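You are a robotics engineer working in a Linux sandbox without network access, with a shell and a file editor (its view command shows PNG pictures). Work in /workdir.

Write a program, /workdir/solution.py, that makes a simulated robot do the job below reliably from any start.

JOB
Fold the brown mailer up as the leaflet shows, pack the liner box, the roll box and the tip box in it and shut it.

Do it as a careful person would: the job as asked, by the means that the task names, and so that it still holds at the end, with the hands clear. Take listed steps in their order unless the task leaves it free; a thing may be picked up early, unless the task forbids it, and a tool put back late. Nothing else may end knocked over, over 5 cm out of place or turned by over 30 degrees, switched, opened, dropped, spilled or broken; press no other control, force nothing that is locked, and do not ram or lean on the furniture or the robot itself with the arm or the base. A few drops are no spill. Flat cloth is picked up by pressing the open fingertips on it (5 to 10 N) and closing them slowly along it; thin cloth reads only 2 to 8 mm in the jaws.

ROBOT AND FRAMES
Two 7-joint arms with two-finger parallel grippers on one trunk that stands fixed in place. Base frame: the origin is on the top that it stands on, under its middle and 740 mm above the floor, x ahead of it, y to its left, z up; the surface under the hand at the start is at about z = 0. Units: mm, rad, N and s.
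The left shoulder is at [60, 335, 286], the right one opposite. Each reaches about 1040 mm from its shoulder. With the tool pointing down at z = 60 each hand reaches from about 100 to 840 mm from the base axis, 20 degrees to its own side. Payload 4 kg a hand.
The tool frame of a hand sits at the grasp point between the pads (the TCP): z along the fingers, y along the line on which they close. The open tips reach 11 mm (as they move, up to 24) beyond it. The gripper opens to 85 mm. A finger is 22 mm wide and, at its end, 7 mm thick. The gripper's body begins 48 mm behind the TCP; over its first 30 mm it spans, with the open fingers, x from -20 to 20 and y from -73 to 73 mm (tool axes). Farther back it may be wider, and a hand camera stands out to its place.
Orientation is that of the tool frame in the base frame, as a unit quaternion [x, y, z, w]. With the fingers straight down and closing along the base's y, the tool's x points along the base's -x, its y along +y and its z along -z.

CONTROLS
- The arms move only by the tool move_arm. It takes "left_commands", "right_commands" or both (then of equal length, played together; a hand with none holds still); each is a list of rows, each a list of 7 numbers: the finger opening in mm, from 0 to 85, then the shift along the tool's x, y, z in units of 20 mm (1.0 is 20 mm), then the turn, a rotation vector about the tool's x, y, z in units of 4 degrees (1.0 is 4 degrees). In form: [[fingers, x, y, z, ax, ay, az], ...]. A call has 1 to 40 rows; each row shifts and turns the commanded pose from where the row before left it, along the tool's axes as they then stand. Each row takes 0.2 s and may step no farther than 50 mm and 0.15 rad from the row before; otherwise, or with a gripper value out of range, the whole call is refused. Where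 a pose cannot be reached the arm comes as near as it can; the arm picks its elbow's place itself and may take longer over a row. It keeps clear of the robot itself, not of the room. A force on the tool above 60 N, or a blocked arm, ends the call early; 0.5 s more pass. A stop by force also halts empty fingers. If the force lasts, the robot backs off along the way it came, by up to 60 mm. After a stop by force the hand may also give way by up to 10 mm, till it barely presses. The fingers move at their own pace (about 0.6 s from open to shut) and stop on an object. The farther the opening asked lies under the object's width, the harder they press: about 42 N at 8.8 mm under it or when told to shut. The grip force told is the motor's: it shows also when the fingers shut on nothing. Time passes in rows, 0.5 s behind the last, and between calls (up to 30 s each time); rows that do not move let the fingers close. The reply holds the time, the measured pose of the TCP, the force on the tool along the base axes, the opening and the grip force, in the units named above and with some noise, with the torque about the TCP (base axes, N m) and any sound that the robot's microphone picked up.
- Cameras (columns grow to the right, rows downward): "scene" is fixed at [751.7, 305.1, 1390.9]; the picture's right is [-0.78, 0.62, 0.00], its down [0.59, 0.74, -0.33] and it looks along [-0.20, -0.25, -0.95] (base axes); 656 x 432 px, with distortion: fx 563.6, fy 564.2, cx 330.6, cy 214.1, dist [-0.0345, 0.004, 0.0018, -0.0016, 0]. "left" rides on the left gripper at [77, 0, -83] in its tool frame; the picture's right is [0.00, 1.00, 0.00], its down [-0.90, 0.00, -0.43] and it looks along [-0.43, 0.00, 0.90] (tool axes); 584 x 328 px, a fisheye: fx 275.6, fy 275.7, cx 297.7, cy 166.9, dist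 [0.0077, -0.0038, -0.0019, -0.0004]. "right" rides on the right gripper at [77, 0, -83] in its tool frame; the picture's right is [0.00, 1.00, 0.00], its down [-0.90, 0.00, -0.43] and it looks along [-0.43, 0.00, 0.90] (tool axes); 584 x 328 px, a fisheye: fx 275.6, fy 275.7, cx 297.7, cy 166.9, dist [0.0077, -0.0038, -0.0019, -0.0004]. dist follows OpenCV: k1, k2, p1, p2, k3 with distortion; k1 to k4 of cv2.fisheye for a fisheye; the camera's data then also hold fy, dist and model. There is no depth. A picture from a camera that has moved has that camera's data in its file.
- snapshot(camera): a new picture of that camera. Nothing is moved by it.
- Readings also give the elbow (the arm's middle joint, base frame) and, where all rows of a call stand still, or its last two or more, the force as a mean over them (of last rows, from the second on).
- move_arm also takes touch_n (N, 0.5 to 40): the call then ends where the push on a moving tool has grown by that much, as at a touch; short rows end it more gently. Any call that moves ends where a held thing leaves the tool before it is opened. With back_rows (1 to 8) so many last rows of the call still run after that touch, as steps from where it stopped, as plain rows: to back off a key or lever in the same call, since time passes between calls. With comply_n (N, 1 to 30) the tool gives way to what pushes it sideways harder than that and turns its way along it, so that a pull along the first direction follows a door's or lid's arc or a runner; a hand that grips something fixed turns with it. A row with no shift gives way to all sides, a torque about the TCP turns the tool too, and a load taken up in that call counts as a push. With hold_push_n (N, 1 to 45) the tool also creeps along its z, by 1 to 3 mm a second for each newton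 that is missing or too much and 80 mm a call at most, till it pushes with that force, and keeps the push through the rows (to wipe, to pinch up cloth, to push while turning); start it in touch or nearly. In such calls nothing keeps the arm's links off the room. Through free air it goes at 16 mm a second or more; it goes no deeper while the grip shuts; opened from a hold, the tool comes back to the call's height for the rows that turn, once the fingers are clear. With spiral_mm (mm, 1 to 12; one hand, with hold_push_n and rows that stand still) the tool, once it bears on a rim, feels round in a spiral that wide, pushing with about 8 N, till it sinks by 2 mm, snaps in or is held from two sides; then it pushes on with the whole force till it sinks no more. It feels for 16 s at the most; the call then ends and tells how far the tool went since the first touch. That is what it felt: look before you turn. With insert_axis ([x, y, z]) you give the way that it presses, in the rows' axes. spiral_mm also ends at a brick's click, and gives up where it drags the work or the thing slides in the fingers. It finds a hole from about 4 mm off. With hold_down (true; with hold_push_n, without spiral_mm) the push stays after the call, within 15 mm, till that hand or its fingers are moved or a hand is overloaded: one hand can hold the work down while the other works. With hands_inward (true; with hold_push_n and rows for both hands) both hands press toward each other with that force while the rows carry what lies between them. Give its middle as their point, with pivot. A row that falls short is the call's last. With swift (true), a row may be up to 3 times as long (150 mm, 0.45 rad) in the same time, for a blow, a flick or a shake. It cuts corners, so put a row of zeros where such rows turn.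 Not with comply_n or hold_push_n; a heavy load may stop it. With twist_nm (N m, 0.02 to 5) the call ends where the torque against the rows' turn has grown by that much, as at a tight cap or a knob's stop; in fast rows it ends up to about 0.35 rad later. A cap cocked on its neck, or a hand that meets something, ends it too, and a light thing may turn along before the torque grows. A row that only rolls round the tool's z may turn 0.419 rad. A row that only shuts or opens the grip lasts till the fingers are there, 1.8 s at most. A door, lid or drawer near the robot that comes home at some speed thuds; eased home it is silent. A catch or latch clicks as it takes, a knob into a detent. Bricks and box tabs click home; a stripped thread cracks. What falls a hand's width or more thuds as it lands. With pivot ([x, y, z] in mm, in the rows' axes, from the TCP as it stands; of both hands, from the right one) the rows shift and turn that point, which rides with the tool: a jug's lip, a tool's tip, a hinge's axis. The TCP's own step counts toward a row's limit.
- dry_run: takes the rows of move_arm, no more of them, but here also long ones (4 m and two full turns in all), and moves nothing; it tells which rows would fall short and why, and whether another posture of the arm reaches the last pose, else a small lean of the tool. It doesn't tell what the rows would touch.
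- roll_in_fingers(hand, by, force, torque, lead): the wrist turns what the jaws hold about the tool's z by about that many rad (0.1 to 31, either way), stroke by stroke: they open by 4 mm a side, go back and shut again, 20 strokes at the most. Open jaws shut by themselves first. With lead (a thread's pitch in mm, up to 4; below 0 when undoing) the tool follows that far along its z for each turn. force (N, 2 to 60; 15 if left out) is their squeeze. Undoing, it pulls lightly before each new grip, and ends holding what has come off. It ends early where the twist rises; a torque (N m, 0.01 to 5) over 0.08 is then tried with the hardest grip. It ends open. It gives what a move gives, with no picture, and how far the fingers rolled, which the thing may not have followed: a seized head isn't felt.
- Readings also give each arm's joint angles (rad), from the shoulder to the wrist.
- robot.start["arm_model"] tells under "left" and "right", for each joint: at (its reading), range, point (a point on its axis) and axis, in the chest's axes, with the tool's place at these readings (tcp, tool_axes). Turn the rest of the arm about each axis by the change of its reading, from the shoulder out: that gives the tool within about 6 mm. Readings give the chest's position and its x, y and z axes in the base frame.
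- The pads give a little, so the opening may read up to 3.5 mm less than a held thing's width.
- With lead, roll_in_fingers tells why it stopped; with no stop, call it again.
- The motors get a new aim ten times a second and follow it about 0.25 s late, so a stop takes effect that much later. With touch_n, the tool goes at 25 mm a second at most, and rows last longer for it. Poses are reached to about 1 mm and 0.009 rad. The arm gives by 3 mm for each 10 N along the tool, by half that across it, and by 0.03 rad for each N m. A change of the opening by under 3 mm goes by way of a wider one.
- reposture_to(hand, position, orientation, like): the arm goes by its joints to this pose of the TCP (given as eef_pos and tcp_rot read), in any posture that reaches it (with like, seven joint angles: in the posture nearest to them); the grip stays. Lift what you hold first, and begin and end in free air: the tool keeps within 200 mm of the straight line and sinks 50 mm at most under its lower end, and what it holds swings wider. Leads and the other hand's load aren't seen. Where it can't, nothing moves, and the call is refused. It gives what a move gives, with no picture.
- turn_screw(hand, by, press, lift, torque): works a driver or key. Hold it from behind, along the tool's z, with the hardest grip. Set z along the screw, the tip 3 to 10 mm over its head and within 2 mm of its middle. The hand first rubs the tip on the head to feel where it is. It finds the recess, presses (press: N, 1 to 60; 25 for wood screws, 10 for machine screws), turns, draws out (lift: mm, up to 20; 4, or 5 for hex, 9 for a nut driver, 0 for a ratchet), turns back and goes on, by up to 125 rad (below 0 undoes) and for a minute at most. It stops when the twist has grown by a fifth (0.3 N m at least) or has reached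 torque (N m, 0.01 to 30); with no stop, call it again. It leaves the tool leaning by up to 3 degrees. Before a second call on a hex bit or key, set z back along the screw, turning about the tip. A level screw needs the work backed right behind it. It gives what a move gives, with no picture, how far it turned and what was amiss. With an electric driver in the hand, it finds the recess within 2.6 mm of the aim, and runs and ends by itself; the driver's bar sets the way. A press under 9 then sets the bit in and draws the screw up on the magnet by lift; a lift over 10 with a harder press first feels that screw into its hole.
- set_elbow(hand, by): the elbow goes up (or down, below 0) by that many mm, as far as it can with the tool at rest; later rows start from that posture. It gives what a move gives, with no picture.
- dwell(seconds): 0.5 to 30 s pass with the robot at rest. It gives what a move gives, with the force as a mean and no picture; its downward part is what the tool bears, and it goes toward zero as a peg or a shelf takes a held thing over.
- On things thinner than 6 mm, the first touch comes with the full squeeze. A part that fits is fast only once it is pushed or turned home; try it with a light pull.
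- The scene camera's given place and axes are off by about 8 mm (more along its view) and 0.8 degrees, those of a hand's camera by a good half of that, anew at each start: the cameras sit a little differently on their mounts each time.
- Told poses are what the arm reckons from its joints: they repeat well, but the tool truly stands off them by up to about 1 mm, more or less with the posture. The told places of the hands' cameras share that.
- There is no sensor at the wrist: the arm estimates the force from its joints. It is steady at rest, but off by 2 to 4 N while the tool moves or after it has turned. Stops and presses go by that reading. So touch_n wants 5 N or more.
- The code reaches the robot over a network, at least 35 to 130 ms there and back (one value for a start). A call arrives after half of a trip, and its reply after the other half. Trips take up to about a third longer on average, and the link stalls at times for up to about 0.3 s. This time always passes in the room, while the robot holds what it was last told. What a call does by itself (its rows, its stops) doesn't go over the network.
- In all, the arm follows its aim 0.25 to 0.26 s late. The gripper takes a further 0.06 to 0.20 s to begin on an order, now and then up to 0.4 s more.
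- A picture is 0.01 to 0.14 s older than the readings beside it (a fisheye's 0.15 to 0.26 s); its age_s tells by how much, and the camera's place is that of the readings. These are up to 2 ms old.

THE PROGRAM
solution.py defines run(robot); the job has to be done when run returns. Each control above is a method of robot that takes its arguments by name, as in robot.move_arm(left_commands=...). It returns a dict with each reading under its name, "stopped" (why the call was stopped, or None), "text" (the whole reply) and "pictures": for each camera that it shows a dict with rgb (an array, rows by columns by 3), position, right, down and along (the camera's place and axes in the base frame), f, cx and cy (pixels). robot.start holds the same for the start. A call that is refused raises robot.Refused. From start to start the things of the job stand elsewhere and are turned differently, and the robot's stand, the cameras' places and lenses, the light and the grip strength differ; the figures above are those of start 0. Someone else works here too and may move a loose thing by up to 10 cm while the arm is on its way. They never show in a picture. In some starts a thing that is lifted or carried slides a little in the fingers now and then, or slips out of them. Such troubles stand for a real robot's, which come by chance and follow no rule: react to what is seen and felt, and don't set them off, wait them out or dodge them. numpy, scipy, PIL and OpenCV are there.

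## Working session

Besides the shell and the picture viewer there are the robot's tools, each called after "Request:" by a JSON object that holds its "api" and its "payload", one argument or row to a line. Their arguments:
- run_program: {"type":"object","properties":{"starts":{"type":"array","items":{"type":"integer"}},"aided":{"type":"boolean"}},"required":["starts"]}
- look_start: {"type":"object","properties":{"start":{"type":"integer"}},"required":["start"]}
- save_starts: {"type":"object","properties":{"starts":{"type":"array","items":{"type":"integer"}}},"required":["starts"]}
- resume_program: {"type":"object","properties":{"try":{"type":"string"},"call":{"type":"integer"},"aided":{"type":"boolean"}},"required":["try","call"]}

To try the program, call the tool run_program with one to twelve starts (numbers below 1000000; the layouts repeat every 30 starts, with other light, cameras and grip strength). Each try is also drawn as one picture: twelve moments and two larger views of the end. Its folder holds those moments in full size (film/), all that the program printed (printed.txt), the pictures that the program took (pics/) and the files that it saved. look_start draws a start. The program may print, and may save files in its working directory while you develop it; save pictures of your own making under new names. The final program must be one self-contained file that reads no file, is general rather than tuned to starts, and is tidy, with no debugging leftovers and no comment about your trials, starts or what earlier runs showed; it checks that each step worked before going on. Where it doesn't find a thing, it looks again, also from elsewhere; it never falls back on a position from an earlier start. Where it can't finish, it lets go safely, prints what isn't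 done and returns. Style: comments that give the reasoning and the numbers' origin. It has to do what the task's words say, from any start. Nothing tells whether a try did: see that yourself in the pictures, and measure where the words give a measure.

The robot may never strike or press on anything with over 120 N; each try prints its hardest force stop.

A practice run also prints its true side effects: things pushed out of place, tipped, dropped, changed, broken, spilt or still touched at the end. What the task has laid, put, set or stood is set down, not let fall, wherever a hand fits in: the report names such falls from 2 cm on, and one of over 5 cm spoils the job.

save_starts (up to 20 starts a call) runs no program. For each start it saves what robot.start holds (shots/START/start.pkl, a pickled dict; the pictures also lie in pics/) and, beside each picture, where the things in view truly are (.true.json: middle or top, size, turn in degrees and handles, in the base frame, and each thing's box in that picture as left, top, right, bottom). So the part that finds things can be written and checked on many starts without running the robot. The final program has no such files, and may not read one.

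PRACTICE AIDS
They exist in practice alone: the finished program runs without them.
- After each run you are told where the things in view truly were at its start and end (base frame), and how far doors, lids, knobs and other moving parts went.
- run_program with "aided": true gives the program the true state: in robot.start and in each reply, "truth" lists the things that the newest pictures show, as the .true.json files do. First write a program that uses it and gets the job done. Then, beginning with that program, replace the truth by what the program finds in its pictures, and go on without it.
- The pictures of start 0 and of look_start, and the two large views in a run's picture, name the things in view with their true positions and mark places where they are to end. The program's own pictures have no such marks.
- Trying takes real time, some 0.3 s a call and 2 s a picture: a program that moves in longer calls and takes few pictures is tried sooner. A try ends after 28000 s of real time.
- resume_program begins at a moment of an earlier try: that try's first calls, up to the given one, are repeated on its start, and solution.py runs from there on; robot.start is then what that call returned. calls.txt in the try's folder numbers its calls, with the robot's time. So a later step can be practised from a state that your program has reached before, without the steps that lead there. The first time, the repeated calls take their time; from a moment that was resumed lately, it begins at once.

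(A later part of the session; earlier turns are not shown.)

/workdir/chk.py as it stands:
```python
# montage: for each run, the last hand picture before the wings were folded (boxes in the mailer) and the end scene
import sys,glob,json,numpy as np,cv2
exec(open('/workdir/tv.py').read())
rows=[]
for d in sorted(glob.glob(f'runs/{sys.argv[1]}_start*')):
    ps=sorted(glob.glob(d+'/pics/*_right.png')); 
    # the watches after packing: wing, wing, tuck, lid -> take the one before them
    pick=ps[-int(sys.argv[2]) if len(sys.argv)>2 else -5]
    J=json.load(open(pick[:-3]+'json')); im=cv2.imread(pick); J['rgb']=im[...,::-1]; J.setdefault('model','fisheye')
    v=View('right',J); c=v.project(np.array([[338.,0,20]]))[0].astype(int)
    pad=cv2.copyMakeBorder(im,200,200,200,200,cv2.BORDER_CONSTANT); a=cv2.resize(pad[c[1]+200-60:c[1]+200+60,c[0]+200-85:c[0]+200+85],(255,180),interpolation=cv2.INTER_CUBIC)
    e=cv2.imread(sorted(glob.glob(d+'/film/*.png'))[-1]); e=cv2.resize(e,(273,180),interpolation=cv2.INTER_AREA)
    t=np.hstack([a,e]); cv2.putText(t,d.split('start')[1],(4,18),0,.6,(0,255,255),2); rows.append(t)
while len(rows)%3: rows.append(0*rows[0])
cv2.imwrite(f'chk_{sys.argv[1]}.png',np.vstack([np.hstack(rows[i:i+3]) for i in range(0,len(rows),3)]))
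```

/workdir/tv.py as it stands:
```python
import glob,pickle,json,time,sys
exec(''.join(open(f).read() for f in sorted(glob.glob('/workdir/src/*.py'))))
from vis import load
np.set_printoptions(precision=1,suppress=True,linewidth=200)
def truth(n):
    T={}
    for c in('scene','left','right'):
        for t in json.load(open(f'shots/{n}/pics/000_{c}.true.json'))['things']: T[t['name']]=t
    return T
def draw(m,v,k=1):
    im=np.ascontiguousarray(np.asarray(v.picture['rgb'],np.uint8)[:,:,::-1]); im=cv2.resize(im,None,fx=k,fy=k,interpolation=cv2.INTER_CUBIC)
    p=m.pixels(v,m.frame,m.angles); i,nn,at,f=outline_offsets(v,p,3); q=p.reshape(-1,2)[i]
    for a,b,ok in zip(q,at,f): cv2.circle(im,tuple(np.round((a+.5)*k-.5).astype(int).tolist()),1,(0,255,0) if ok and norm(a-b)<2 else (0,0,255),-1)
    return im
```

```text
truly, at the end (base frame, mm): brown mailer middle [339.0, 13.0, 2.0], turned -93.0 degrees; brown mailer left wall top middle [345.0, 108.0, 73.0], turned to 90.7 degrees (shut 90.0, open 0.0); brown mailer right wall top middle [333.0, -82.0, 72.0], turned to 92.5 degrees (shut 90.0, open 0.0); brown mailer left lid wing middle [345.0, 98.0, 45.0], turned to 94.0 degrees (shut 90.0, open 0.0); brown mailer lid middle [339.0, 13.0, 71.0], turned to 90.4 degrees (shut 90.0, open 0.0); brown mailer right lid wing middle [335.0, -72.0, 45.0], turned to 93.7 degrees (shut 90.0, open 0.0); brown mailer left outer wall middle [345.0, 112.0, 37.0], turned to 89.6 degrees (shut 90.0, open 0.0); brown mailer left inner wall middle [344.0, 104.0, 37.0], turned to 88.7 degrees (shut 90.0, open 0.0); brown mailer right outer wall middle [333.0, -85.0, 37.0], turned to 89.6 degrees (shut 90.0, open 0.0); brown mailer right inner wall middle [334.0, -78.0, 37.0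], turned to 86.9 degrees (shut 90.0, open 0.0); brown mailer tuck flap middle [283.0, 17.0, 38.0], turned to 89.3 degrees (shut 90.0, open 0.0); brown mailer front wall middle [279.0, 17.0, 37.0], turned to 88.8 degrees (shut 90.0, open 0.0); brown mailer back wall middle [397.0, 10.0, 37.0], turned to 91.1 degrees (shut 90.0, open 0.0)
truly, parts that move: brown mailer right inner wall turns from 90 (shut) to 0 (open) degrees: 0 at the start, 0 to 137 on the way, 86.9 at the end; brown mailer left back ear turns from 90 (shut) to 0 (open) degrees: 0 at the start, -29.8 to 143.9 on the way, 89.5 at the end; brown mailer right wall top turns from 90 (shut) to 0 (open) degrees: 0 at the start, 0 to 94.1 on the way, 92.5 at the end; brown mailer left lid wing turns from 90 (shut) to 0 (open) degrees: 0 at the start, 0 to 157.6 on the way, 94 at the end; brown mailer right outer wall turns from 90 (shut) to 0 (open) degrees: -0 at the start, -0.1 to 90.4 on the way, 89.6 at the end; brown mailer right front ear turns from 90 (shut) to 0 (open) degrees: -0 at the start, -36.4 to 151.1 on the way, 89.5 at the end; brown mailer left inner wall turns from 90 (shut) to 0 (open) degrees: 0 at the start, -0.1 to 134.9 on the way, 88.7 at the end; brown mailer left wall top turns from 90 (shut) to 0 (open) degrees: 0 at the start, -0.1 to 94 on the way, 90.7 at the end
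The mailer is folded, packed and shut.

start 176: the program ran to its end; ended at 1220 s after 410 calls; force stops 1, the hardest at 60 N; side effects: none; picture: runs/066_start176/film.png
truly, at the start (base frame, mm): brown mailer middle [481.0, -153.0, 2.0], turned 111.0 degrees; liner box middle [304.0, 104.0, 8.0], turned -91.0 degrees; brown mailer inside top [478.0, -154.0, 3.0], turned 111.0 degrees; roll box middle [516.0, 52.0, 8.0], turned -158.0 degrees; tip box middle [442.0, -582.0, 8.0], turned -135.0 degrees; brown mailer right front ear middle [525.0, -6.0, 2.0], turned to -0.0 degrees (shut 90.0, open 0.0); brown mailer right wall top middle [420.0, 9.0, 2.0], turned to 0.0 degrees (shut 90.0, open 0.0); brown mailer right inner wall middle [406.0, 44.0, 2.0], turned to 0.0 degrees (shut 90.0, open 0.0); brown mailer right outer wall middle [433.0, -28.0, 2.0], turned to -0.0 degrees (shut 90.0, open 0.0); brown mailer left lid wing middle [347.0, -326.0, 2.0], turned to 0.0 degrees (shut 90.0, open 0.0); brown mailer left back ear middle [438.0, -299.0, 2.0], turned to 0.0 degrees (shut 90.0, open 0.0); brown mailer lid middle [306.0, -220.0, 2.0], turned to -0.0 degrees (shut 90.0, open 0.0); brown mailer back wall middle [393.0, -187.0, 2.0], turned to -0.0 degrees (shut 90.0, open 0.0); brown mailer front wall middle [569.0, -119.0, 2.0], turned to 0.0 degrees (shut 90.0, open 0.0); brown mailer tuck flap middle [223.0, -252.0, 2.0], turned to -0.0 degrees (shut 90.0, open 0.0); brown mailer left outer wall middle [529.0, -278.0, 2.0], turned to -0.0 degrees (shut 90.0, open 0.0)
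truly, at the end (base frame, mm): brown mailer middle [341.0, 11.0, 2.0], turned -92.0 degrees; brown mailer left wall top middle [345.0, 106.0, 73.0], turned to 88.5 degrees (shut 90.0, open 0.0); brown mailer right wall top middle [337.0, -84.0, 72.0], turned to 92.1 degrees (shut 90.0, open 0.0); brown mailer left lid wing middle [345.0, 96.0, 44.0], turned to 94.0 degrees (shut 90.0, open 0.0); brown mailer lid middle [341.0, 11.0, 71.0], turned to 90.6 degrees (shut 90.0, open 0.0); brown mailer right lid wing middle [338.0, -74.0, 44.0], turned to 93.6 degrees (shut 90.0, open 0.0); brown mailer left outer wall middle [345.0, 109.0, 37.0], turned to 89.6 degrees (shut 90.0, open 0.0); brown mailer left inner wall middle [344.0, 102.0, 38.0], turned to 91.0 degrees (shut 90.0, open 0.0); brown mailer right outer wall middle [337.0, -87.0, 37.0], turned to 89.6 degrees (shut 90.0, open 0.0); brown mailer right inner wall middle [337.0, -80.0, 37.0], turned to 87.4 degrees (shut 90.0, open 0.0); brown mailer tuck flap middle [284.0, 13.0, 37.0], turned to 89.0 degrees (shut 90.0, open 0.0); brown mailer front wall middle [281.0, 13.0, 37.0], turned to 89.2 degrees (shut 90.0, open 0.0); brown mailer back wall middle [399.0, 9.0, 37.0], turned to 91.1 degrees (shut 90.0, open 0.0)
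truly, parts that move: brown mailer right front ear turns from 90 (shut) to 0 (open) degrees: -0 at the start, -41.2 to 150.4 on the way, 89.5 at the end; brown mailer right wall top turns from 90 (shut) to 0 (open) degrees: 0 at the start, 0 to 93.8 on the way, 92.1 at the end; brown mailer right inner wall turns from 90 (shut) to 0 (open) degrees: 0 at the start, 0 to 134 on the way, 87.4 at the end; brown mailer right outer wall turns from 90 (shut) to 0 (open) degrees: -0 at the start, -0.1 to 90.4 on the way, 89.6 at the end; brown mailer left lid wing turns from 90 (shut) to 0 (open) degrees: 0 at the start, 0 to 158.1 on the way, 94 at the end; brown mailer left back ear turns from 90 (shut) to 0 (open) degrees: 0 at the start, -32.5 to 144.3 on the way, 89.5 at the end; brown mailer lid turns from 90 (shut) to 0 (open) degrees: -0 at the start, -62.6 to 90.6 on the way, 90.6 at the end; brown mailer back wall turns from 90 (shut) to 0 (open) degrees: -0 at the start, -0 to 148.2 on the way, 91.1 at the end
The left side wall: stopped in row 4 (right hand): the force on the tool passed its limit at 60 N (the readings are from after the stop); the commanded pose is now the measured one
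The mailer is folded, packed and shut.

start 159: the program ran to its end; ended at 1189 s after 377 calls; force stops 0; side effects: none; picture: runs/066_start159/film.png
truly, at the start (base frame, mm): brown mailer middle [493.0, -22.0, 2.0], turned 90.0 degrees; liner box middle [203.0, 329.0, 8.0], turned 93.0 degrees; brown mailer inside top [489.0, -22.0, 3.0], turned 90.0 degrees; roll box middle [274.0, 229.0, 8.0], turned -147.0 degrees; tip box middle [685.0, -145.0, 8.0], turned -156.0 degrees; brown mailer left wall top middle [493.0, -195.0, 2.0], turned to 0.0 degrees (shut 90.0, open 0.0); brown mailer left outer wall middle [493.0, -156.0, 2.0], turned to -0.0 degrees (shut 90.0, open 0.0); brown mailer left inner wall middle [493.0, -233.0, 2.0], turned to 0.0 degrees (shut 90.0, open 0.0); brown mailer left front ear middle [586.0, -143.0, 2.0], turned to -0.0 degrees (shut 90.0, open 0.0); brown mailer left back ear middle [399.0, -143.0, 2.0], turned to 0.0 degrees (shut 90.0, open 0.0); brown mailer right inner wall middle [492.0, 189.0, 2.0], turned to 0.0 degrees (shut 90.0, open 0.0); brown mailer right wall top middle [493.0, 151.0, 2.0], turned to -0.0 degrees (shut 90.0, open 0.0); brown mailer front wall middle [587.0, -22.0, 2.0], turned to 0.0 degrees (shut 90.0, open 0.0); brown mailer back wall middle [398.0, -22.0, 2.0], turned to -0.0 degrees (shut 90.0, open 0.0); brown mailer left lid wing middle [305.0, -135.0, 2.0], turned to 0.0 degrees (shut 90.0, open 0.0); brown mailer right outer wall middle [493.0, 112.0, 2.0], turned to -0.0 degrees (shut 90.0, open 0.0)
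truly, at the end (base frame, mm): brown mailer left wall top middle [345.0, 104.0, 73.0], turned to 90.5 degrees (shut 90.0, open 0.0); brown mailer right wall top middle [336.0, -86.0, 72.0], turned to 92.2 degrees (shut 90.0, open 0.0); brown mailer left lid wing middle [345.0, 94.0, 45.0], turned to 94.5 degrees (shut 90.0, open 0.0); brown mailer lid middle [341.0, 9.0, 71.0], turned to 90.0 degrees (shut 90.0, open 0.0); brown mailer right lid wing middle [337.0, -76.0, 45.0], turned to 93.8 degrees (shut 90.0, open 0.0); brown mailer left outer wall middle [345.0, 108.0, 37.0], turned to 89.6 degrees (shut 90.0, open 0.0); brown mailer left inner wall middle [344.0, 100.0, 38.0], turned to 88.9 degrees (shut 90.0, open 0.0); brown mailer right outer wall middle [336.0, -89.0, 37.0], turned to 89.6 degrees (shut 90.0, open 0.0); brown mailer right inner wall middle [336.0, -82.0, 37.0], turned to 87.3 degrees (shut 90.0, open 0.0); brown mailer tuck flap middle [284.0, 12.0, 38.0], turned to 89.7 degrees (shut 90.0, open 0.0); brown mailer front wall middle [281.0, 12.0, 37.0], turned to 89.2 degrees (shut 90.0, open 0.0); brown mailer back wall middle [399.0, 6.0, 37.0], turned to 91.1 degrees (shut 90.0, open 0.0); leaflet middle [437.0, -507.0, 133.0], turned 151.0 degrees
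truly, parts that move: brown mailer left wall top turns from 90 (shut) to 0 (open) degrees: 0 at the start, -0.1 to 94 on the way, 90.5 at the end; brown mailer left outer wall turns from 90 (shut) to 0 (open) degrees: -0 at the start, -0.1 to 90.4 on the way, 89.6 at the end; brown mailer left inner wall turns from 90 (shut) to 0 (open) degrees: 0 at the start, -0.1 to 137.4 on the way, 88.9 at the end; brown mailer left front ear turns from 90 (shut) to 0 (open) degrees: -0 at the start, -45.2 to 151.5 on the way, 89.5 at the end; brown mailer left back ear turns from 90 (shut) to 0 (open) degrees: 0 at the start, -33.5 to 143.7 on the way, 89.5 at the end; brown mailer right inner wall turns from 90 (shut) to 0 (open) degrees: 0 at the start, 0 to 137.6 on the way, 87.3 at the end; brown mailer right wall top turns from 90 (shut) to 0 (open) degrees: -0 at the start, -0 to 94 on the way, 92.2 at the end; brown mailer front wall turns from 90 (shut) to 0 (open) degrees: 0 at the start, 0 to 151.3 on the way, 89.2 at the end
The mailer is folded, packed and shut.

start 169: the program ran to its end; ended at 1307 s after 415 calls; force stops 1, the hardest at 60 N; side effects: none; picture: runs/066_start169/film.png
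truly, at the start (base frame, mm): brown mailer middle [257.0, -190.0, 2.0], turned 72.0 degrees; liner box middle [440.0, 20.0, 8.0], turned -120.0 degrees; brown mailer inside top [253.0, -189.0, 3.0], turned 72.0 degrees; roll box middle [372.0, 153.0, 8.0], turned -29.0 degrees; tip box middle [280.0, -626.0, 8.0], turned -42.0 degrees; brown mailer right front ear middle [382.0, -102.0, 2.0], turned to -0.0 degrees (shut 90.0, open 0.0); brown mailer right wall top middle [309.0, -25.0, 2.0], turned to 0.0 degrees (shut 90.0, open 0.0); brown mailer right outer wall middle [298.0, -62.0, 2.0], turned to -0.0 degrees (shut 90.0, open 0.0); brown mailer right inner wall middle [321.0, 11.0, 2.0], turned to 0.0 degrees (shut 90.0, open 0.0); brown mailer front wall middle [347.0, -218.0, 2.0], turned to 0.0 degrees (shut 90.0, open 0.0); brown mailer right back ear middle [205.0, -46.0, 2.0], turned to 0.0 degrees (shut 90.0, open 0.0); brown mailer back wall middle [167.0, -161.0, 2.0], turned to -0.0 degrees (shut 90.0, open 0.0); brown mailer right lid wing middle [113.0, -25.0, 2.0], turned to 0.0 degrees (shut 90.0, open 0.0); brown mailer left front ear middle [309.0, -334.0, 2.0], turned to -0.0 degrees (shut 90.0, open 0.0); brown mailer lid middle [78.0, -133.0, 2.0], turned to -0.0 degrees (shut 90.0, open 0.0); brown mailer left outer wall middle [216.0, -317.0, 2.0], turned to -0.0 degrees (shut 90.0, open 0.0)
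truly, at the end (base frame, mm): brown mailer right wall top middle [341.0, -103.0, 72.0], turned to 92.2 degrees (shut 90.0, open 0.0); brown mailer left wall top middle [333.0, 87.0, 73.0], turned to 90.6 degrees (shut 90.0, open 0.0); brown mailer right lid wing middle [342.0, -94.0, 44.0], turned to 93.3 degrees (shut 90.0, open 0.0); brown mailer lid middle [338.0, -8.0, 71.0], turned to 90.6 degrees (shut 90.0, open 0.0); brown mailer left lid wing middle [335.0, 77.0, 44.0], turned to 93.9 degrees (shut 90.0, open 0.0); brown mailer right outer wall middle [341.0, -107.0, 37.0], turned to 89.6 degrees (shut 90.0, open 0.0); brown mailer right inner wall middle [341.0, -100.0, 37.0], turned to 87.2 degrees (shut 90.0, open 0.0); brown mailer left outer wall middle [333.0, 90.0, 37.0], turned to 89.6 degrees (shut 90.0, open 0.0); brown mailer left inner wall middle [333.0, 83.0, 38.0], turned to 88.9 degrees (shut 90.0, open 0.0); brown mailer tuck flap middle [281.0, -11.0, 37.0], turned to 89.1 degrees (shut 90.0, open 0.0); brown mailer front wall middle [278.0, -11.0, 37.0], turned to 89.2 degrees (shut 90.0, open 0.0); brown mailer back wall middle [396.0, -6.0, 37.0], turned to 91.1 degrees (shut 90.0, open 0.0)
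truly, parts that move: brown mailer right front ear turns from 90 (shut) to 0 (open) degrees: -0 at the start, -41.4 to 149.9 on the way, 89.5 at the end; brown mailer right wall top turns from 90 (shut) to 0 (open) degrees: 0 at the start, 0 to 94.1 on the way, 92.2 at the end; brown mailer right outer wall turns from 90 (shut) to 0 (open) degrees: -0 at the start, -0.3 to 90.4 on the way, 89.6 at the end; brown mailer right inner wall turns from 90 (shut) to 0 (open) degrees: 0 at the start, 0 to 137.1 on the way, 87.2 at the end; brown mailer front wall turns from 90 (shut) to 0 (open) degrees: 0 at the start, 0 to 150.3 on the way, 89.2 at the end; brown mailer right back ear turns from 90 (shut) to 0 (open) degrees: 0 at the start, -32.6 to 143.6 on the way, 89.5 at the end; brown mailer back wall turns from 90 (shut) to 0 (open) degrees: -0 at the start, -0 to 148.2 on the way, 91.1 at the end; brown mailer right lid wing turns from 90 (shut) to 0 (open) degrees: 0 at the start, 0 to 156.5 on the way, 93.3 at the end
Turning the blank: missed the roll box
The left side wall: stopped in row 3 (right hand): the force on the tool passed its limit at 60 N (the readings are from after the stop); the commanded pose is now the measured one
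The mailer is folded, packed and shut.

start 160: the program ran to its end; ended at 1235 s after 400 calls; force stops 0; side effects: none; picture: runs/066_start160/film.png
truly, at the start (base frame, mm): brown mailer middle [465.0, -42.0, 2.0], turned 44.0 degrees; liner box middle [71.0, 118.0, 8.0], turned 22.0 degrees; brown mailer inside top [462.0, -39.0, 3.0], turned 44.0 degrees; roll box middle [192.0, 316.0, 8.0], turned 73.0 degrees; tip box middle [633.0, -209.0, 8.0], turned -43.0 degrees; brown mailer left front ear middle [441.0, -193.0, 2.0], turned to -0.0 degrees (shut 90.0, open 0.0); brown mailer front wall middle [530.0, -110.0, 2.0], turned to 0.0 degrees (shut 90.0, open 0.0); brown mailer left outer wall middle [368.0, -135.0, 2.0], turned to -0.0 degrees (shut 90.0, open 0.0); brown mailer left wall top middle [340.0, -161.0, 2.0], turned to 0.0 degrees (shut 90.0, open 0.0); brown mailer right lid wing middle [417.0, 172.0, 2.0], turned to 0.0 degrees (shut 90.0, open 0.0); brown mailer right front ear middle [617.0, -25.0, 2.0], turned to -0.0 degrees (shut 90.0, open 0.0); brown mailer left inner wall middle [312.0, -188.0, 2.0], turned to 0.0 degrees (shut 90.0, open 0.0); brown mailer right back ear middle [488.0, 109.0, 2.0], turned to 0.0 degrees (shut 90.0, open 0.0); brown mailer lid middle [335.0, 94.0, 2.0], turned to -0.0 degrees (shut 90.0, open 0.0); brown mailer tuck flap middle [273.0, 158.0, 2.0], turned to -0.0 degrees (shut 90.0, open 0.0); brown mailer left back ear middle [312.0, -59.0, 2.0], turned to 0.0 degrees (shut 90.0, open 0.0)
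truly, at the end (base frame, mm): brown mailer right wall top middle [340.0, -104.0, 72.0], turned to 92.4 degrees (shut 90.0, open 0.0); brown mailer left wall top middle [339.0, 87.0, 73.0], turned to 90.5 degrees (shut 90.0, open 0.0); brown mailer right lid wing middle [341.0, -93.0, 45.0], turned to 94.5 degrees (shut 90.0, open 0.0); brown mailer lid middle [340.0, -9.0, 71.0], turned to 90.4 degrees (shut 90.0, open 0.0); brown mailer left lid wing middle [340.0, 77.0, 45.0], turned to 93.5 degrees (shut 90.0, open 0.0); brown mailer right outer wall middle [340.0, -107.0, 37.0], turned to 89.6 degrees (shut 90.0, open 0.0); brown mailer right inner wall middle [340.0, -100.0, 37.0], turned to 87.0 degrees (shut 90.0, open 0.0); brown mailer left outer wall middle [339.0, 90.0, 37.0], turned to 89.6 degrees (shut 90.0, open 0.0); brown mailer left inner wall middle [339.0, 83.0, 38.0], turned to 88.9 degrees (shut 90.0, open 0.0); brown mailer tuck flap middle [283.0, -9.0, 37.0], turned to 89.2 degrees (shut 90.0, open 0.0); brown mailer front wall middle [280.0, -9.0, 37.0], turned to 88.9 degrees (shut 90.0, open 0.0); brown mailer back wall middle [398.0, -8.0, 37.0], turned to 91.1 degrees (shut 90.0, open 0.0)
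truly, parts that move: brown mailer left front ear turns from 90 (shut) to 0 (open) degrees: -0 at the start, -40.7 to 150.6 on the way, 89.5 at the end; brown mailer front wall turns from 90 (shut) to 0 (open) degrees: 0 at the start, 0 to 150.1 on the way, 88.9 at the end; brown mailer left outer wall turns from 90 (shut) to 0 (open) degrees: -0 at the start, -0.1 to 90.4 on the way, 89.6 at the end; brown mailer left wall top turns from 90 (shut) to 0 (open) degrees: 0 at the start, -0.1 to 93.7 on the way, 90.5 at the end; brown mailer right lid wing turns from 90 (shut) to 0 (open) degrees: 0 at the start, 0 to 158.8 on the way, 94.5 at the end; brown mailer right front ear turns from 90 (shut) to 0 (open) degrees: -0 at the start, -40.7 to 151.4 on the way, 89.5 at the end; brown mailer left inner wall turns from 90 (shut) to 0 (open) degrees: 0 at the start, 0 to 135.9 on the way, 88.9 at the end; brown mailer right back ear turns from 90 (shut) to 0 (open) degrees: 0 at the start, -33.4 to 143.2 on the way, 89.5 at the end
Packing the liner box: the box slipped out of the fingers
The mailer is folded, packed and shut.

start 171: the program ran to its end; ended at 1132 s after 358 calls; force stops 0; side effects: none; picture: runs/066_start171/film.png
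truly, at the start (base frame, mm): brown mailer middle [416.0, 159.0, 2.0], turned 130.0 degrees; liner box middle [39.0, 121.0, 8.0], turned 95.0 degrees; brown mailer inside top [413.0, 156.0, 3.0], turned 130.0 degrees; roll box middle [192.0, 385.0, 8.0], turned 0.0 degrees; tip box middle [668.0, -297.0, 8.0], turned 50.0 degrees; brown mailer right front ear middle [408.0, 312.0, 2.0], turned to -0.0 degrees (shut 90.0, open 0.0); brown mailer right wall top middle [304.0, 290.0, 2.0], turned to 0.0 degrees (shut 90.0, open 0.0); brown mailer right outer wall middle [329.0, 261.0, 2.0], turned to -0.0 degrees (shut 90.0, open 0.0); brown mailer right inner wall middle [279.0, 320.0, 2.0], turned to 0.0 degrees (shut 90.0, open 0.0); brown mailer front wall middle [488.0, 220.0, 2.0], turned to -0.0 degrees (shut 90.0, open 0.0); brown mailer left back ear middle [424.0, 6.0, 2.0], turned to 0.0 degrees (shut 90.0, open 0.0); brown mailer left lid wing middle [347.0, -49.0, 2.0], turned to 0.0 degrees (shut 90.0, open 0.0); brown mailer back wall middle [344.0, 97.0, 2.0], turned to -0.0 degrees (shut 90.0, open 0.0); brown mailer lid middle [273.0, 37.0, 2.0], turned to -0.0 degrees (shut 90.0, open 0.0); brown mailer left outer wall middle [503.0, 57.0, 2.0], turned to -0.0 degrees (shut 90.0, open 0.0); brown mailer left wall top middle [528.0, 27.0, 2.0], turned to 0.0 degrees (shut 90.0, open 0.0)
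truly, at the end (base frame, mm): brown mailer middle [340.0, 13.0, 2.0], turned -92.0 degrees; brown mailer left wall top middle [343.0, 108.0, 73.0], turned to 90.9 degrees (shut 90.0, open 0.0); brown mailer right wall top middle [337.0, -82.0, 72.0], turned to 92.2 degrees (shut 90.0, open 0.0); brown mailer left lid wing middle [343.0, 98.0, 45.0], turned to 93.6 degrees (shut 90.0, open 0.0); brown mailer lid middle [340.0, 13.0, 71.0], turned to 90.4 degrees (shut 90.0, open 0.0); brown mailer right lid wing middle [339.0, -72.0, 45.0], turned to 93.7 degrees (shut 90.0, open 0.0); brown mailer left outer wall middle [343.0, 111.0, 37.0], turned to 89.6 degrees (shut 90.0, open 0.0); brown mailer left inner wall middle [343.0, 104.0, 37.0], turned to 88.5 degrees (shut 90.0, open 0.0); brown mailer right outer wall middle [337.0, -86.0, 37.0], turned to 89.6 degrees (shut 90.0, open 0.0); brown mailer right inner wall middle [337.0, -78.0, 37.0], turned to 87.2 degrees (shut 90.0, open 0.0); brown mailer tuck flap middle [284.0, 15.0, 37.0], turned to 89.2 degrees (shut 90.0, open 0.0); brown mailer front wall middle [281.0, 15.0, 37.0], turned to 89.2 degrees (shut 90.0, open 0.0); brown mailer back wall middle [398.0, 11.0, 37.0], turned to 91.1 degrees (shut 90.0, open 0.0); leaflet middle [533.0, -459.0, 133.0], turned 152.0 degrees
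truly, parts that move: brown mailer right front ear turns from 90 (shut) to 0 (open) degrees: -0 at the start, -42.6 to 150.2 on the way, 89.5 at the end; brown mailer right wall top turns from 90 (shut) to 0 (open) degrees: 0 at the start, 0 to 93.9 on the way, 92.2 at the end; brown mailer right outer wall turns from 90 (shut) to 0 (open) degrees: -0 at the start, -0.1 to 90.4 on the way, 89.6 at the end; brown mailer right inner wall turns from 90 (shut) to 0 (open) degrees: 0 at the start, 0 to 136.8 on the way, 87.2 at the end; brown mailer front wall turns from 90 (shut) to 0 (open) degrees: -0 at the start, -0 to 150.6 on the way, 89.2 at the end; brown mailer left back ear turns from 90 (shut) to 0 (open) degrees: 0 at the start, -34.6 to 144.8 on the way, 89.5 at the end; brown mailer left lid wing turns from 90 (shut) to 0 (open) degrees: 0 at the start, 0 to 157.2 on the way, 93.6 at the end; brown mailer back wall turns from 90 (shut) to 0 (open) degrees: -0 at the start, -0 to 148.7 on the way, 91.1 at the end
The mailer is folded, packed and shut.

start 178: the program ran to its end; ended at 1209 s after 377 calls; force stops 0; side effects: none; picture: runs/066_start178/film.png
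truly, at the start (base frame, mm): brown mailer middle [496.0, -21.0, 2.0], turned 144.0 degrees; liner box middle [200.0, 25.0, 8.0], turned 67.0 degrees; brown mailer inside top [494.0, -24.0, 3.0], turned 144.0 degrees; roll box middle [187.0, 276.0, 8.0], turned -15.0 degrees; tip box middle [758.0, -259.0, 8.0], turned -159.0 degrees; brown mailer left lid wing middle [478.0, -239.0, 2.0], turned to 0.0 degrees (shut 90.0, open 0.0); brown mailer right front ear middle [452.0, 126.0, 2.0], turned to -0.0 degrees (shut 90.0, open 0.0); brown mailer left back ear middle [540.0, -168.0, 2.0], turned to 0.0 degrees (shut 90.0, open 0.0); brown mailer right outer wall middle [387.0, 58.0, 2.0], turned to -0.0 degrees (shut 90.0, open 0.0); brown mailer right wall top middle [356.0, 80.0, 2.0], turned to 0.0 degrees (shut 90.0, open 0.0); brown mailer lid middle [386.0, -173.0, 2.0], turned to -0.0 degrees (shut 90.0, open 0.0); brown mailer right inner wall middle [325.0, 103.0, 2.0], turned to 0.0 degrees (shut 90.0, open 0.0); brown mailer tuck flap middle [334.0, -245.0, 2.0], turned to -0.0 degrees (shut 90.0, open 0.0); brown mailer front wall middle [551.0, 55.0, 2.0], turned to 0.0 degrees (shut 90.0, open 0.0); brown mailer back wall middle [440.0, -98.0, 2.0], turned to -0.0 degrees (shut 90.0, open 0.0); brown mailer right back ear middle [343.0, -25.0, 2.0], turned to 0.0 degrees (shut 90.0, open 0.0)
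truly, at the end (base frame, mm): brown mailer middle [343.0, 10.0, 2.0], turned -95.0 degrees; brown mailer left wall top middle [350.0, 105.0, 72.0], turned to 91.3 degrees (shut 90.0, open 0.0); brown mailer right wall top middle [335.0, -85.0, 72.0], turned to 92.1 degrees (shut 90.0, open 0.0); brown mailer left lid wing middle [350.0, 95.0, 44.0], turned to 94.6 degrees (shut 90.0, open 0.0); brown mailer lid middle [343.0, 10.0, 71.0], turned to 90.7 degrees (shut 90.0, open 0.0); brown mailer right lid wing middle [337.0, -75.0, 44.0], turned to 93.4 degrees (shut 90.0, open 0.0); brown mailer left front ear middle [317.0, 108.0, 37.0], turned to 89.5 degrees (shut 90.0, open 0.0); brown mailer left outer wall middle [351.0, 109.0, 37.0], turned to 89.6 degrees (shut 90.0, open 0.0); brown mailer left inner wall middle [350.0, 101.0, 37.0], turned to 88.1 degrees (shut 90.0, open 0.0); brown mailer right outer wall middle [335.0, -88.0, 37.0], turned to 89.6 degrees (shut 90.0, open 0.0); brown mailer right inner wall middle [335.0, -81.0, 37.0], turned to 87.3 degrees (shut 90.0, open 0.0); brown mailer tuck flap middle [286.0, 15.0, 37.0], turned to 89.0 degrees (shut 90.0, open 0.0); brown mailer front wall middle [283.0, 15.0, 37.0], turned to 88.0 degrees (shut 90.0, open 0.0); brown mailer back wall middle [401.0, 6.0, 37.0], turned to 91.1 degrees (shut 90.0, open 0.0)
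truly, parts that move: brown mailer left lid wing turns from 90 (shut) to 0 (open) degrees: 0 at the start, 0 to 158.8 on the way, 94.6 at the end; brown mailer right front ear turns from 90 (shut) to 0 (open) degrees: -0 at the start, -27.9 to 148.7 on the way, 89.5 at the end; brown mailer left back ear turns from 90 (shut) to 0 (open) degrees: 0 at the start, -31.2 to 144.9 on the way, 89.5 at the end; brown mailer right outer wall turns from 90 (shut) to 0 (open) degrees: -0 at the start, -0.1 to 90.4 on the way, 89.6 at the end; brown mailer right wall top turns from 90 (shut) to 0 (open) degrees: 0 at the start, 0 to 94.1 on the way, 92.1 at the end; brown mailer lid turns from 90 (shut) to 0 (open) degrees: -0 at the start, -62 to 90.7 on the way, 90.7 at the end; brown mailer right inner wall turns from 90 (shut) to 0 (open) degrees: 0 at the start, 0 to 136.2 on the way, 87.3 at the end; brown mailer tuck flap turns from 90 (shut) to 0 (open) degrees: -0 at the start, -1.5 to 116.4 on the way, 89 at the end
The mailer is folded, packed and shut.
```

```bash
cd /workdir && python chk.py 066; cat runs/066_start154/printed.txt; ls runs/066_start154/pics | tail -20; tail -40 runs/066_start154/calls.txt | cut -c1-220
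```

```text
Stopped: Back wall: no success in 4 tries.  Not done: raise the back wall, fold the ears in, roll the side walls in, pack the boxes, fold the wings, fold the tuck flap, shut the lid.
085_left.json
085_left.png
086_right.json
086_right.png
112_left.json
112_left.png
113_right.json
113_right.png
131_left.json
131_left.png
132_right.json
132_right.png
150_left.json
150_left.png
151_right.json
151_right.png
168_left.json
168_left.png
169_right.json
169_right.png
95 355.7 s move_arm
96 356.5 s move_arm
97 358.7 s move_arm
98 362.9 s move_arm
99 366.3 s reposture_to
100 375.5 s reposture_to
101 375.6 s snapshot
102 375.6 s snapshot
103 385.3 s reposture_to
104 391.2 s move_arm
105 393.4 s move_arm
106 401.7 s move_arm
107 405.0 s move_arm
108 409.6 s move_arm
109 412.2 s move_arm
110 422.8 s dwell
111 427.5 s move_arm
112 428.3 s move_arm
113 430.6 s move_arm
114 434.8 s move_arm
115 438.3 s reposture_to
116 447.6 s reposture_to
117 447.6 s snapshot
118 447.7 s snapshot
119 457.4 s reposture_to
120 463.3 s move_arm
121 465.5 s move_arm
122 473.9 s move_arm
123 477.0 s move_arm
124 481.6 s move_arm
125 484.2 s move_arm
126 494.7 s dwell
127 499.5 s move_arm
128 500.3 s move_arm
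129 502.5 s move_arm
130 506.6 s move_arm
131 510.1 s reposture_to
132 519.3 s reposture_to
133 519.4 s snapshot
134 519.4 s snapshot
```

View /workdir/chk_066.png

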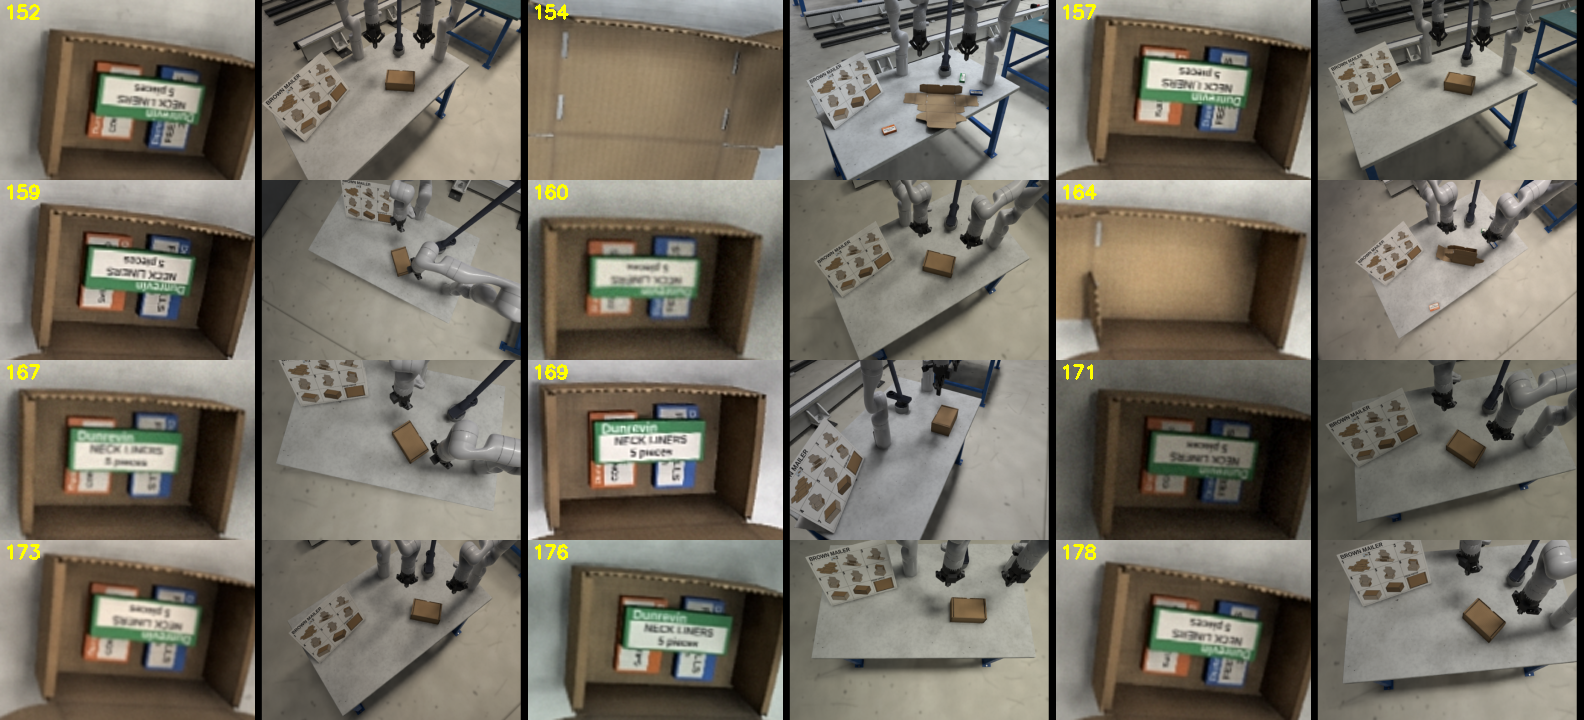

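```bash
cd /workdir && ls src && wc -l src/* && grep -n "^def \|^class \|^    def " solution.py
```

```text
1_geometry.py
2_model.py
3_vision.py
4_arms.py
5_look.py
6_boxes.py
7_folds.py
8_job.py
  157 src/1_geometry.py
  117 src/2_model.py
  224 src/3_vision.py
  308 src/4_arms.py
  179 src/5_look.py
  274 src/6_boxes.py
  429 src/7_folds.py
  185 src/8_job.py
 1873 total
29:class Trouble(Exception):
33:class GiveUp(Exception):
39:def vec(*numbers):
43:def sind(angle):
47:def cosd(angle):
51:def heading(v):
55:def wrap(angle, period=360):
59:def norm(v):
63:def turn(axis, angle):
68:class Pose(NamedTuple):
74:    def shifted(self, *by):
77:    def raised(self, z):
80:    def opened(self, gap):
84:    def tip(self):
88:class Frame:
91:    def __init__(self, x=0., y=0., yaw=0.):
94:    def out(self, thing):
100:    def into(self, thing):
106:    def moved(self, dx, dy, dyaw=0.):
113:def tip_length(gap):
119:def tilted(rotvec, azimuth):
125:def tipping(up):
131:def lean(to_x, to_y, azimuth):
136:def upright(azimuth):
140:def tip_at(point, R, gap=0, offset=(0, 0, 0)):
149:def tip_against(point, normal, R):
154:def tip_over(x, y, z, R):
174:class Panel(NamedTuple):
182:def rectangle(x0, x1, y0, y1):
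186:def make_panels():
208:def outline_points(outline, spacing):
220:def folded_edges(frame, angles):
234:def box_corners(name, frame, margin=(0, 0)):
240:class Plan:
245:    def cells(cls, points):
249:    def points(cls):
254:    def cover(cls, outlines):
261:    def stamp(cls, outlines, radius):
268:def flat_outlines(frame):
272:def disc(radius):
278:class View:
281:    def __init__(self, camera, picture):
301:    def project(self, points, mount=np.zeros(6)):
317:    def colour(self, box):
324:    def silhouette(self, pixels):
333:def sample(image, pixels, outside):
339:def find_blank(views):
358:def find_box(name, view, mount, z=0):
391:def outline_offsets(view, pixels, reach):
406:    def along_normals(image, steps, outside):
421:class Mailer:
426:    def __init__(self):
431:    def pixels(self, view, frame, angles):
434:    def overlap(self, views, frame, angles):
439:    def scan(self, views, name, low, high):
445:    def search(self, views):
452:    def fit(self, views, free=(), calibrate=False, reaches=(16, 12, 8, 6, 4, 4, 3, 3)):
510:def attitude(R, hand):
517:def wrist_turn(pose, hand):
522:def within_wrist(hand, point, azimuth):
528:def outside_of(hand, wrist):
533:def posture(model, chest, hand, pose):
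537:    def misses(joints):
553:def reaching(hand, point, azimuth, gap=0):
564:def eased(hand, pose):
575:def rows_between(a, b, count):
586:class Arms:
589:    def __init__(self, robot):
596:    def gap(self, hand):
599:    def measured(self, hand, gap):
603:    def rebase(self, hand):
607:    def pose(self, hand):
610:    def tip(self, hand):
613:    def call(self, control, **arguments):
623:    def view(self, camera):
626:    def wait(self, seconds):
629:    def move(self, paths, step=40, **options):
653:    def play(self, rows, options):
673:    def go(self, hand, *poses, step=40, **options):
676:    def can_reach(self, paths):
688:    def between(self, hand, a, b):
695:    def swing(self, hand, azimuth):
713:    def lift_elbow(self, hand):
720:    def spread_elbow(self, hand):
727:    def face(self, poses, height):
736:    def route(self, poses, height):
757:    def travel(self, poses, height):
761:    def unwind(self):
772:    def feel(self, hand, *by, newtons=6):
776:    def push(self, hand, newtons, direction=(0, 0, -1)):
783:    def press(self, hand, newtons, direction=(0, 0, -1)):
790:    def let_go(self, hand, gap=None):
800:    def withdraw(self, hand, height, least=0):
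826:class Bench:
829:    def __init__(self, robot):
834:    def look_from(self, x, y, azimuth, hands=HANDS):
848:    def survey(self, names, blank=False):
867:    def locate(self, names):
872:    def agreed_box(self, name, views):
882:    def watch(self, folds=None, hands=HANDS):
909:def slide_path(frame, direction):
920:def swept_room(path):
927:def cage_pose(hand, frame, corner, flip, out=0, z=-1.8):
939:def cage_strokes(path, boxes):
965:def slide_blank(bench, path):
1001:def obstacles(mailer):
1007:def leeway(points, things):
1012:def away_from(things, point):
1018:def way_out(bench, point):
1031:def way_to(bench, hand, point, azimuth, gap):
1036:    def height(place):
1043:    def leg(stops, azimuth):
1053:def choose_grip(frame, hands):
1067:def step_aside(bench, hand):
1077:def approach(bench, hand, point, azimuth, gap, onward):
1093:def room_for(bench, name, yaw, taken, spare):
1103:def draw_out(bench, name):
1138:def hover_over(bench, name, hands):
1164:def grip_height(name):
1169:def pick(bench, name, hands=HANDS):
1191:def set_down(arms, hand, pose, play):
1205:def put_on_table(bench, hand, name, place):
1217:def parking_place(bench, name, taken):
1234:def park(bench, name, taken):
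1241:def pack(bench, name):
1272:def feel_edge(arms, hand, inward, overhang=.3):
1286:def hold_base(arms, hand, x, y, R):
1292:def fold_front(bench, attempt):
1297:    def at(angle, radius, tilt=15, off=-1.5):
1321:def fold_back(bench, attempt):
1328:    def at(x, y, z, to_x, to_y):
1331:    def under_wing(angle, radius, tilt):
1335:    def on_wall(angle, radius=55, tilt=32):
1381:def fold_ears(bench, side):
1407:def side_finger(side, x, z, tilt, gap=0):
1412:def crease_inner_wall(arms, side):
1419:    def at(x, z):
1423:    def lifting(angle, radius=65):
1437:def square_walls(bench, side):
1446:    def behind_lid(y, z):
1449:    def about_foot(angle):
1452:    def about_rim(angle):
1455:    def before_wall(y, z=50):
1476:def fold_side(bench, side):
1480:    def at(x, z, tilt, gap=0):
1483:    def pads(outer, inner):
1488:    def on_outer_wall(angle, radius, tilt=35):
1491:    def astride(y, z, tilt, gap):
1539:def hold_wall(arms):
1541:    def astride(z, gap):
1549:def leave_wall(arms, side):
1556:def on_lid(elevation, along):
1561:def on_tuck(elevation, fold, along):
1566:def tuck_grip(side, R, elevation, fold, gap, back=0):
1576:def grip_tuck(arms, side, R):
1590:def fold_wing(bench, side):
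1613:def fold_tuck(bench, attempt):
1619:    def grip(elevation, fold, gap=0, back=0):
1632:def reopen_lid(bench):
1636:    def at(elevation, ahead=0):
1647:def shut_lid(bench, attempt):
1651:    def outside(elevation):
1654:    def pushing(elevation, short, slope, gap):
1659:    def bending(elevation, fold, short, along):
1692:def recover(bench):
1715:def until(bench, what, step, done, tries=4):
1717:    def guarded(action, *arguments):
1733:def fold_until(bench, what, step, folds, least):
1735:    def done():
1742:def place_blank(bench):
1752:    def in_the_way(direction):
1758:    def step(attempt):
1766:    def done():
1775:def raise_front(bench):
1780:def raise_back(bench):
1785:def swing_ears(bench):
1792:def roll_sides(bench):
1796:    def left_wall(attempt):
1806:    def right_wall(attempt):
1822:def pack_boxes(bench):
1825:    def within(frame):
1843:def fold_wings(bench):
1849:def bend_tuck(bench):
1854:def close_lid(bench):
1864:def run(robot):
```

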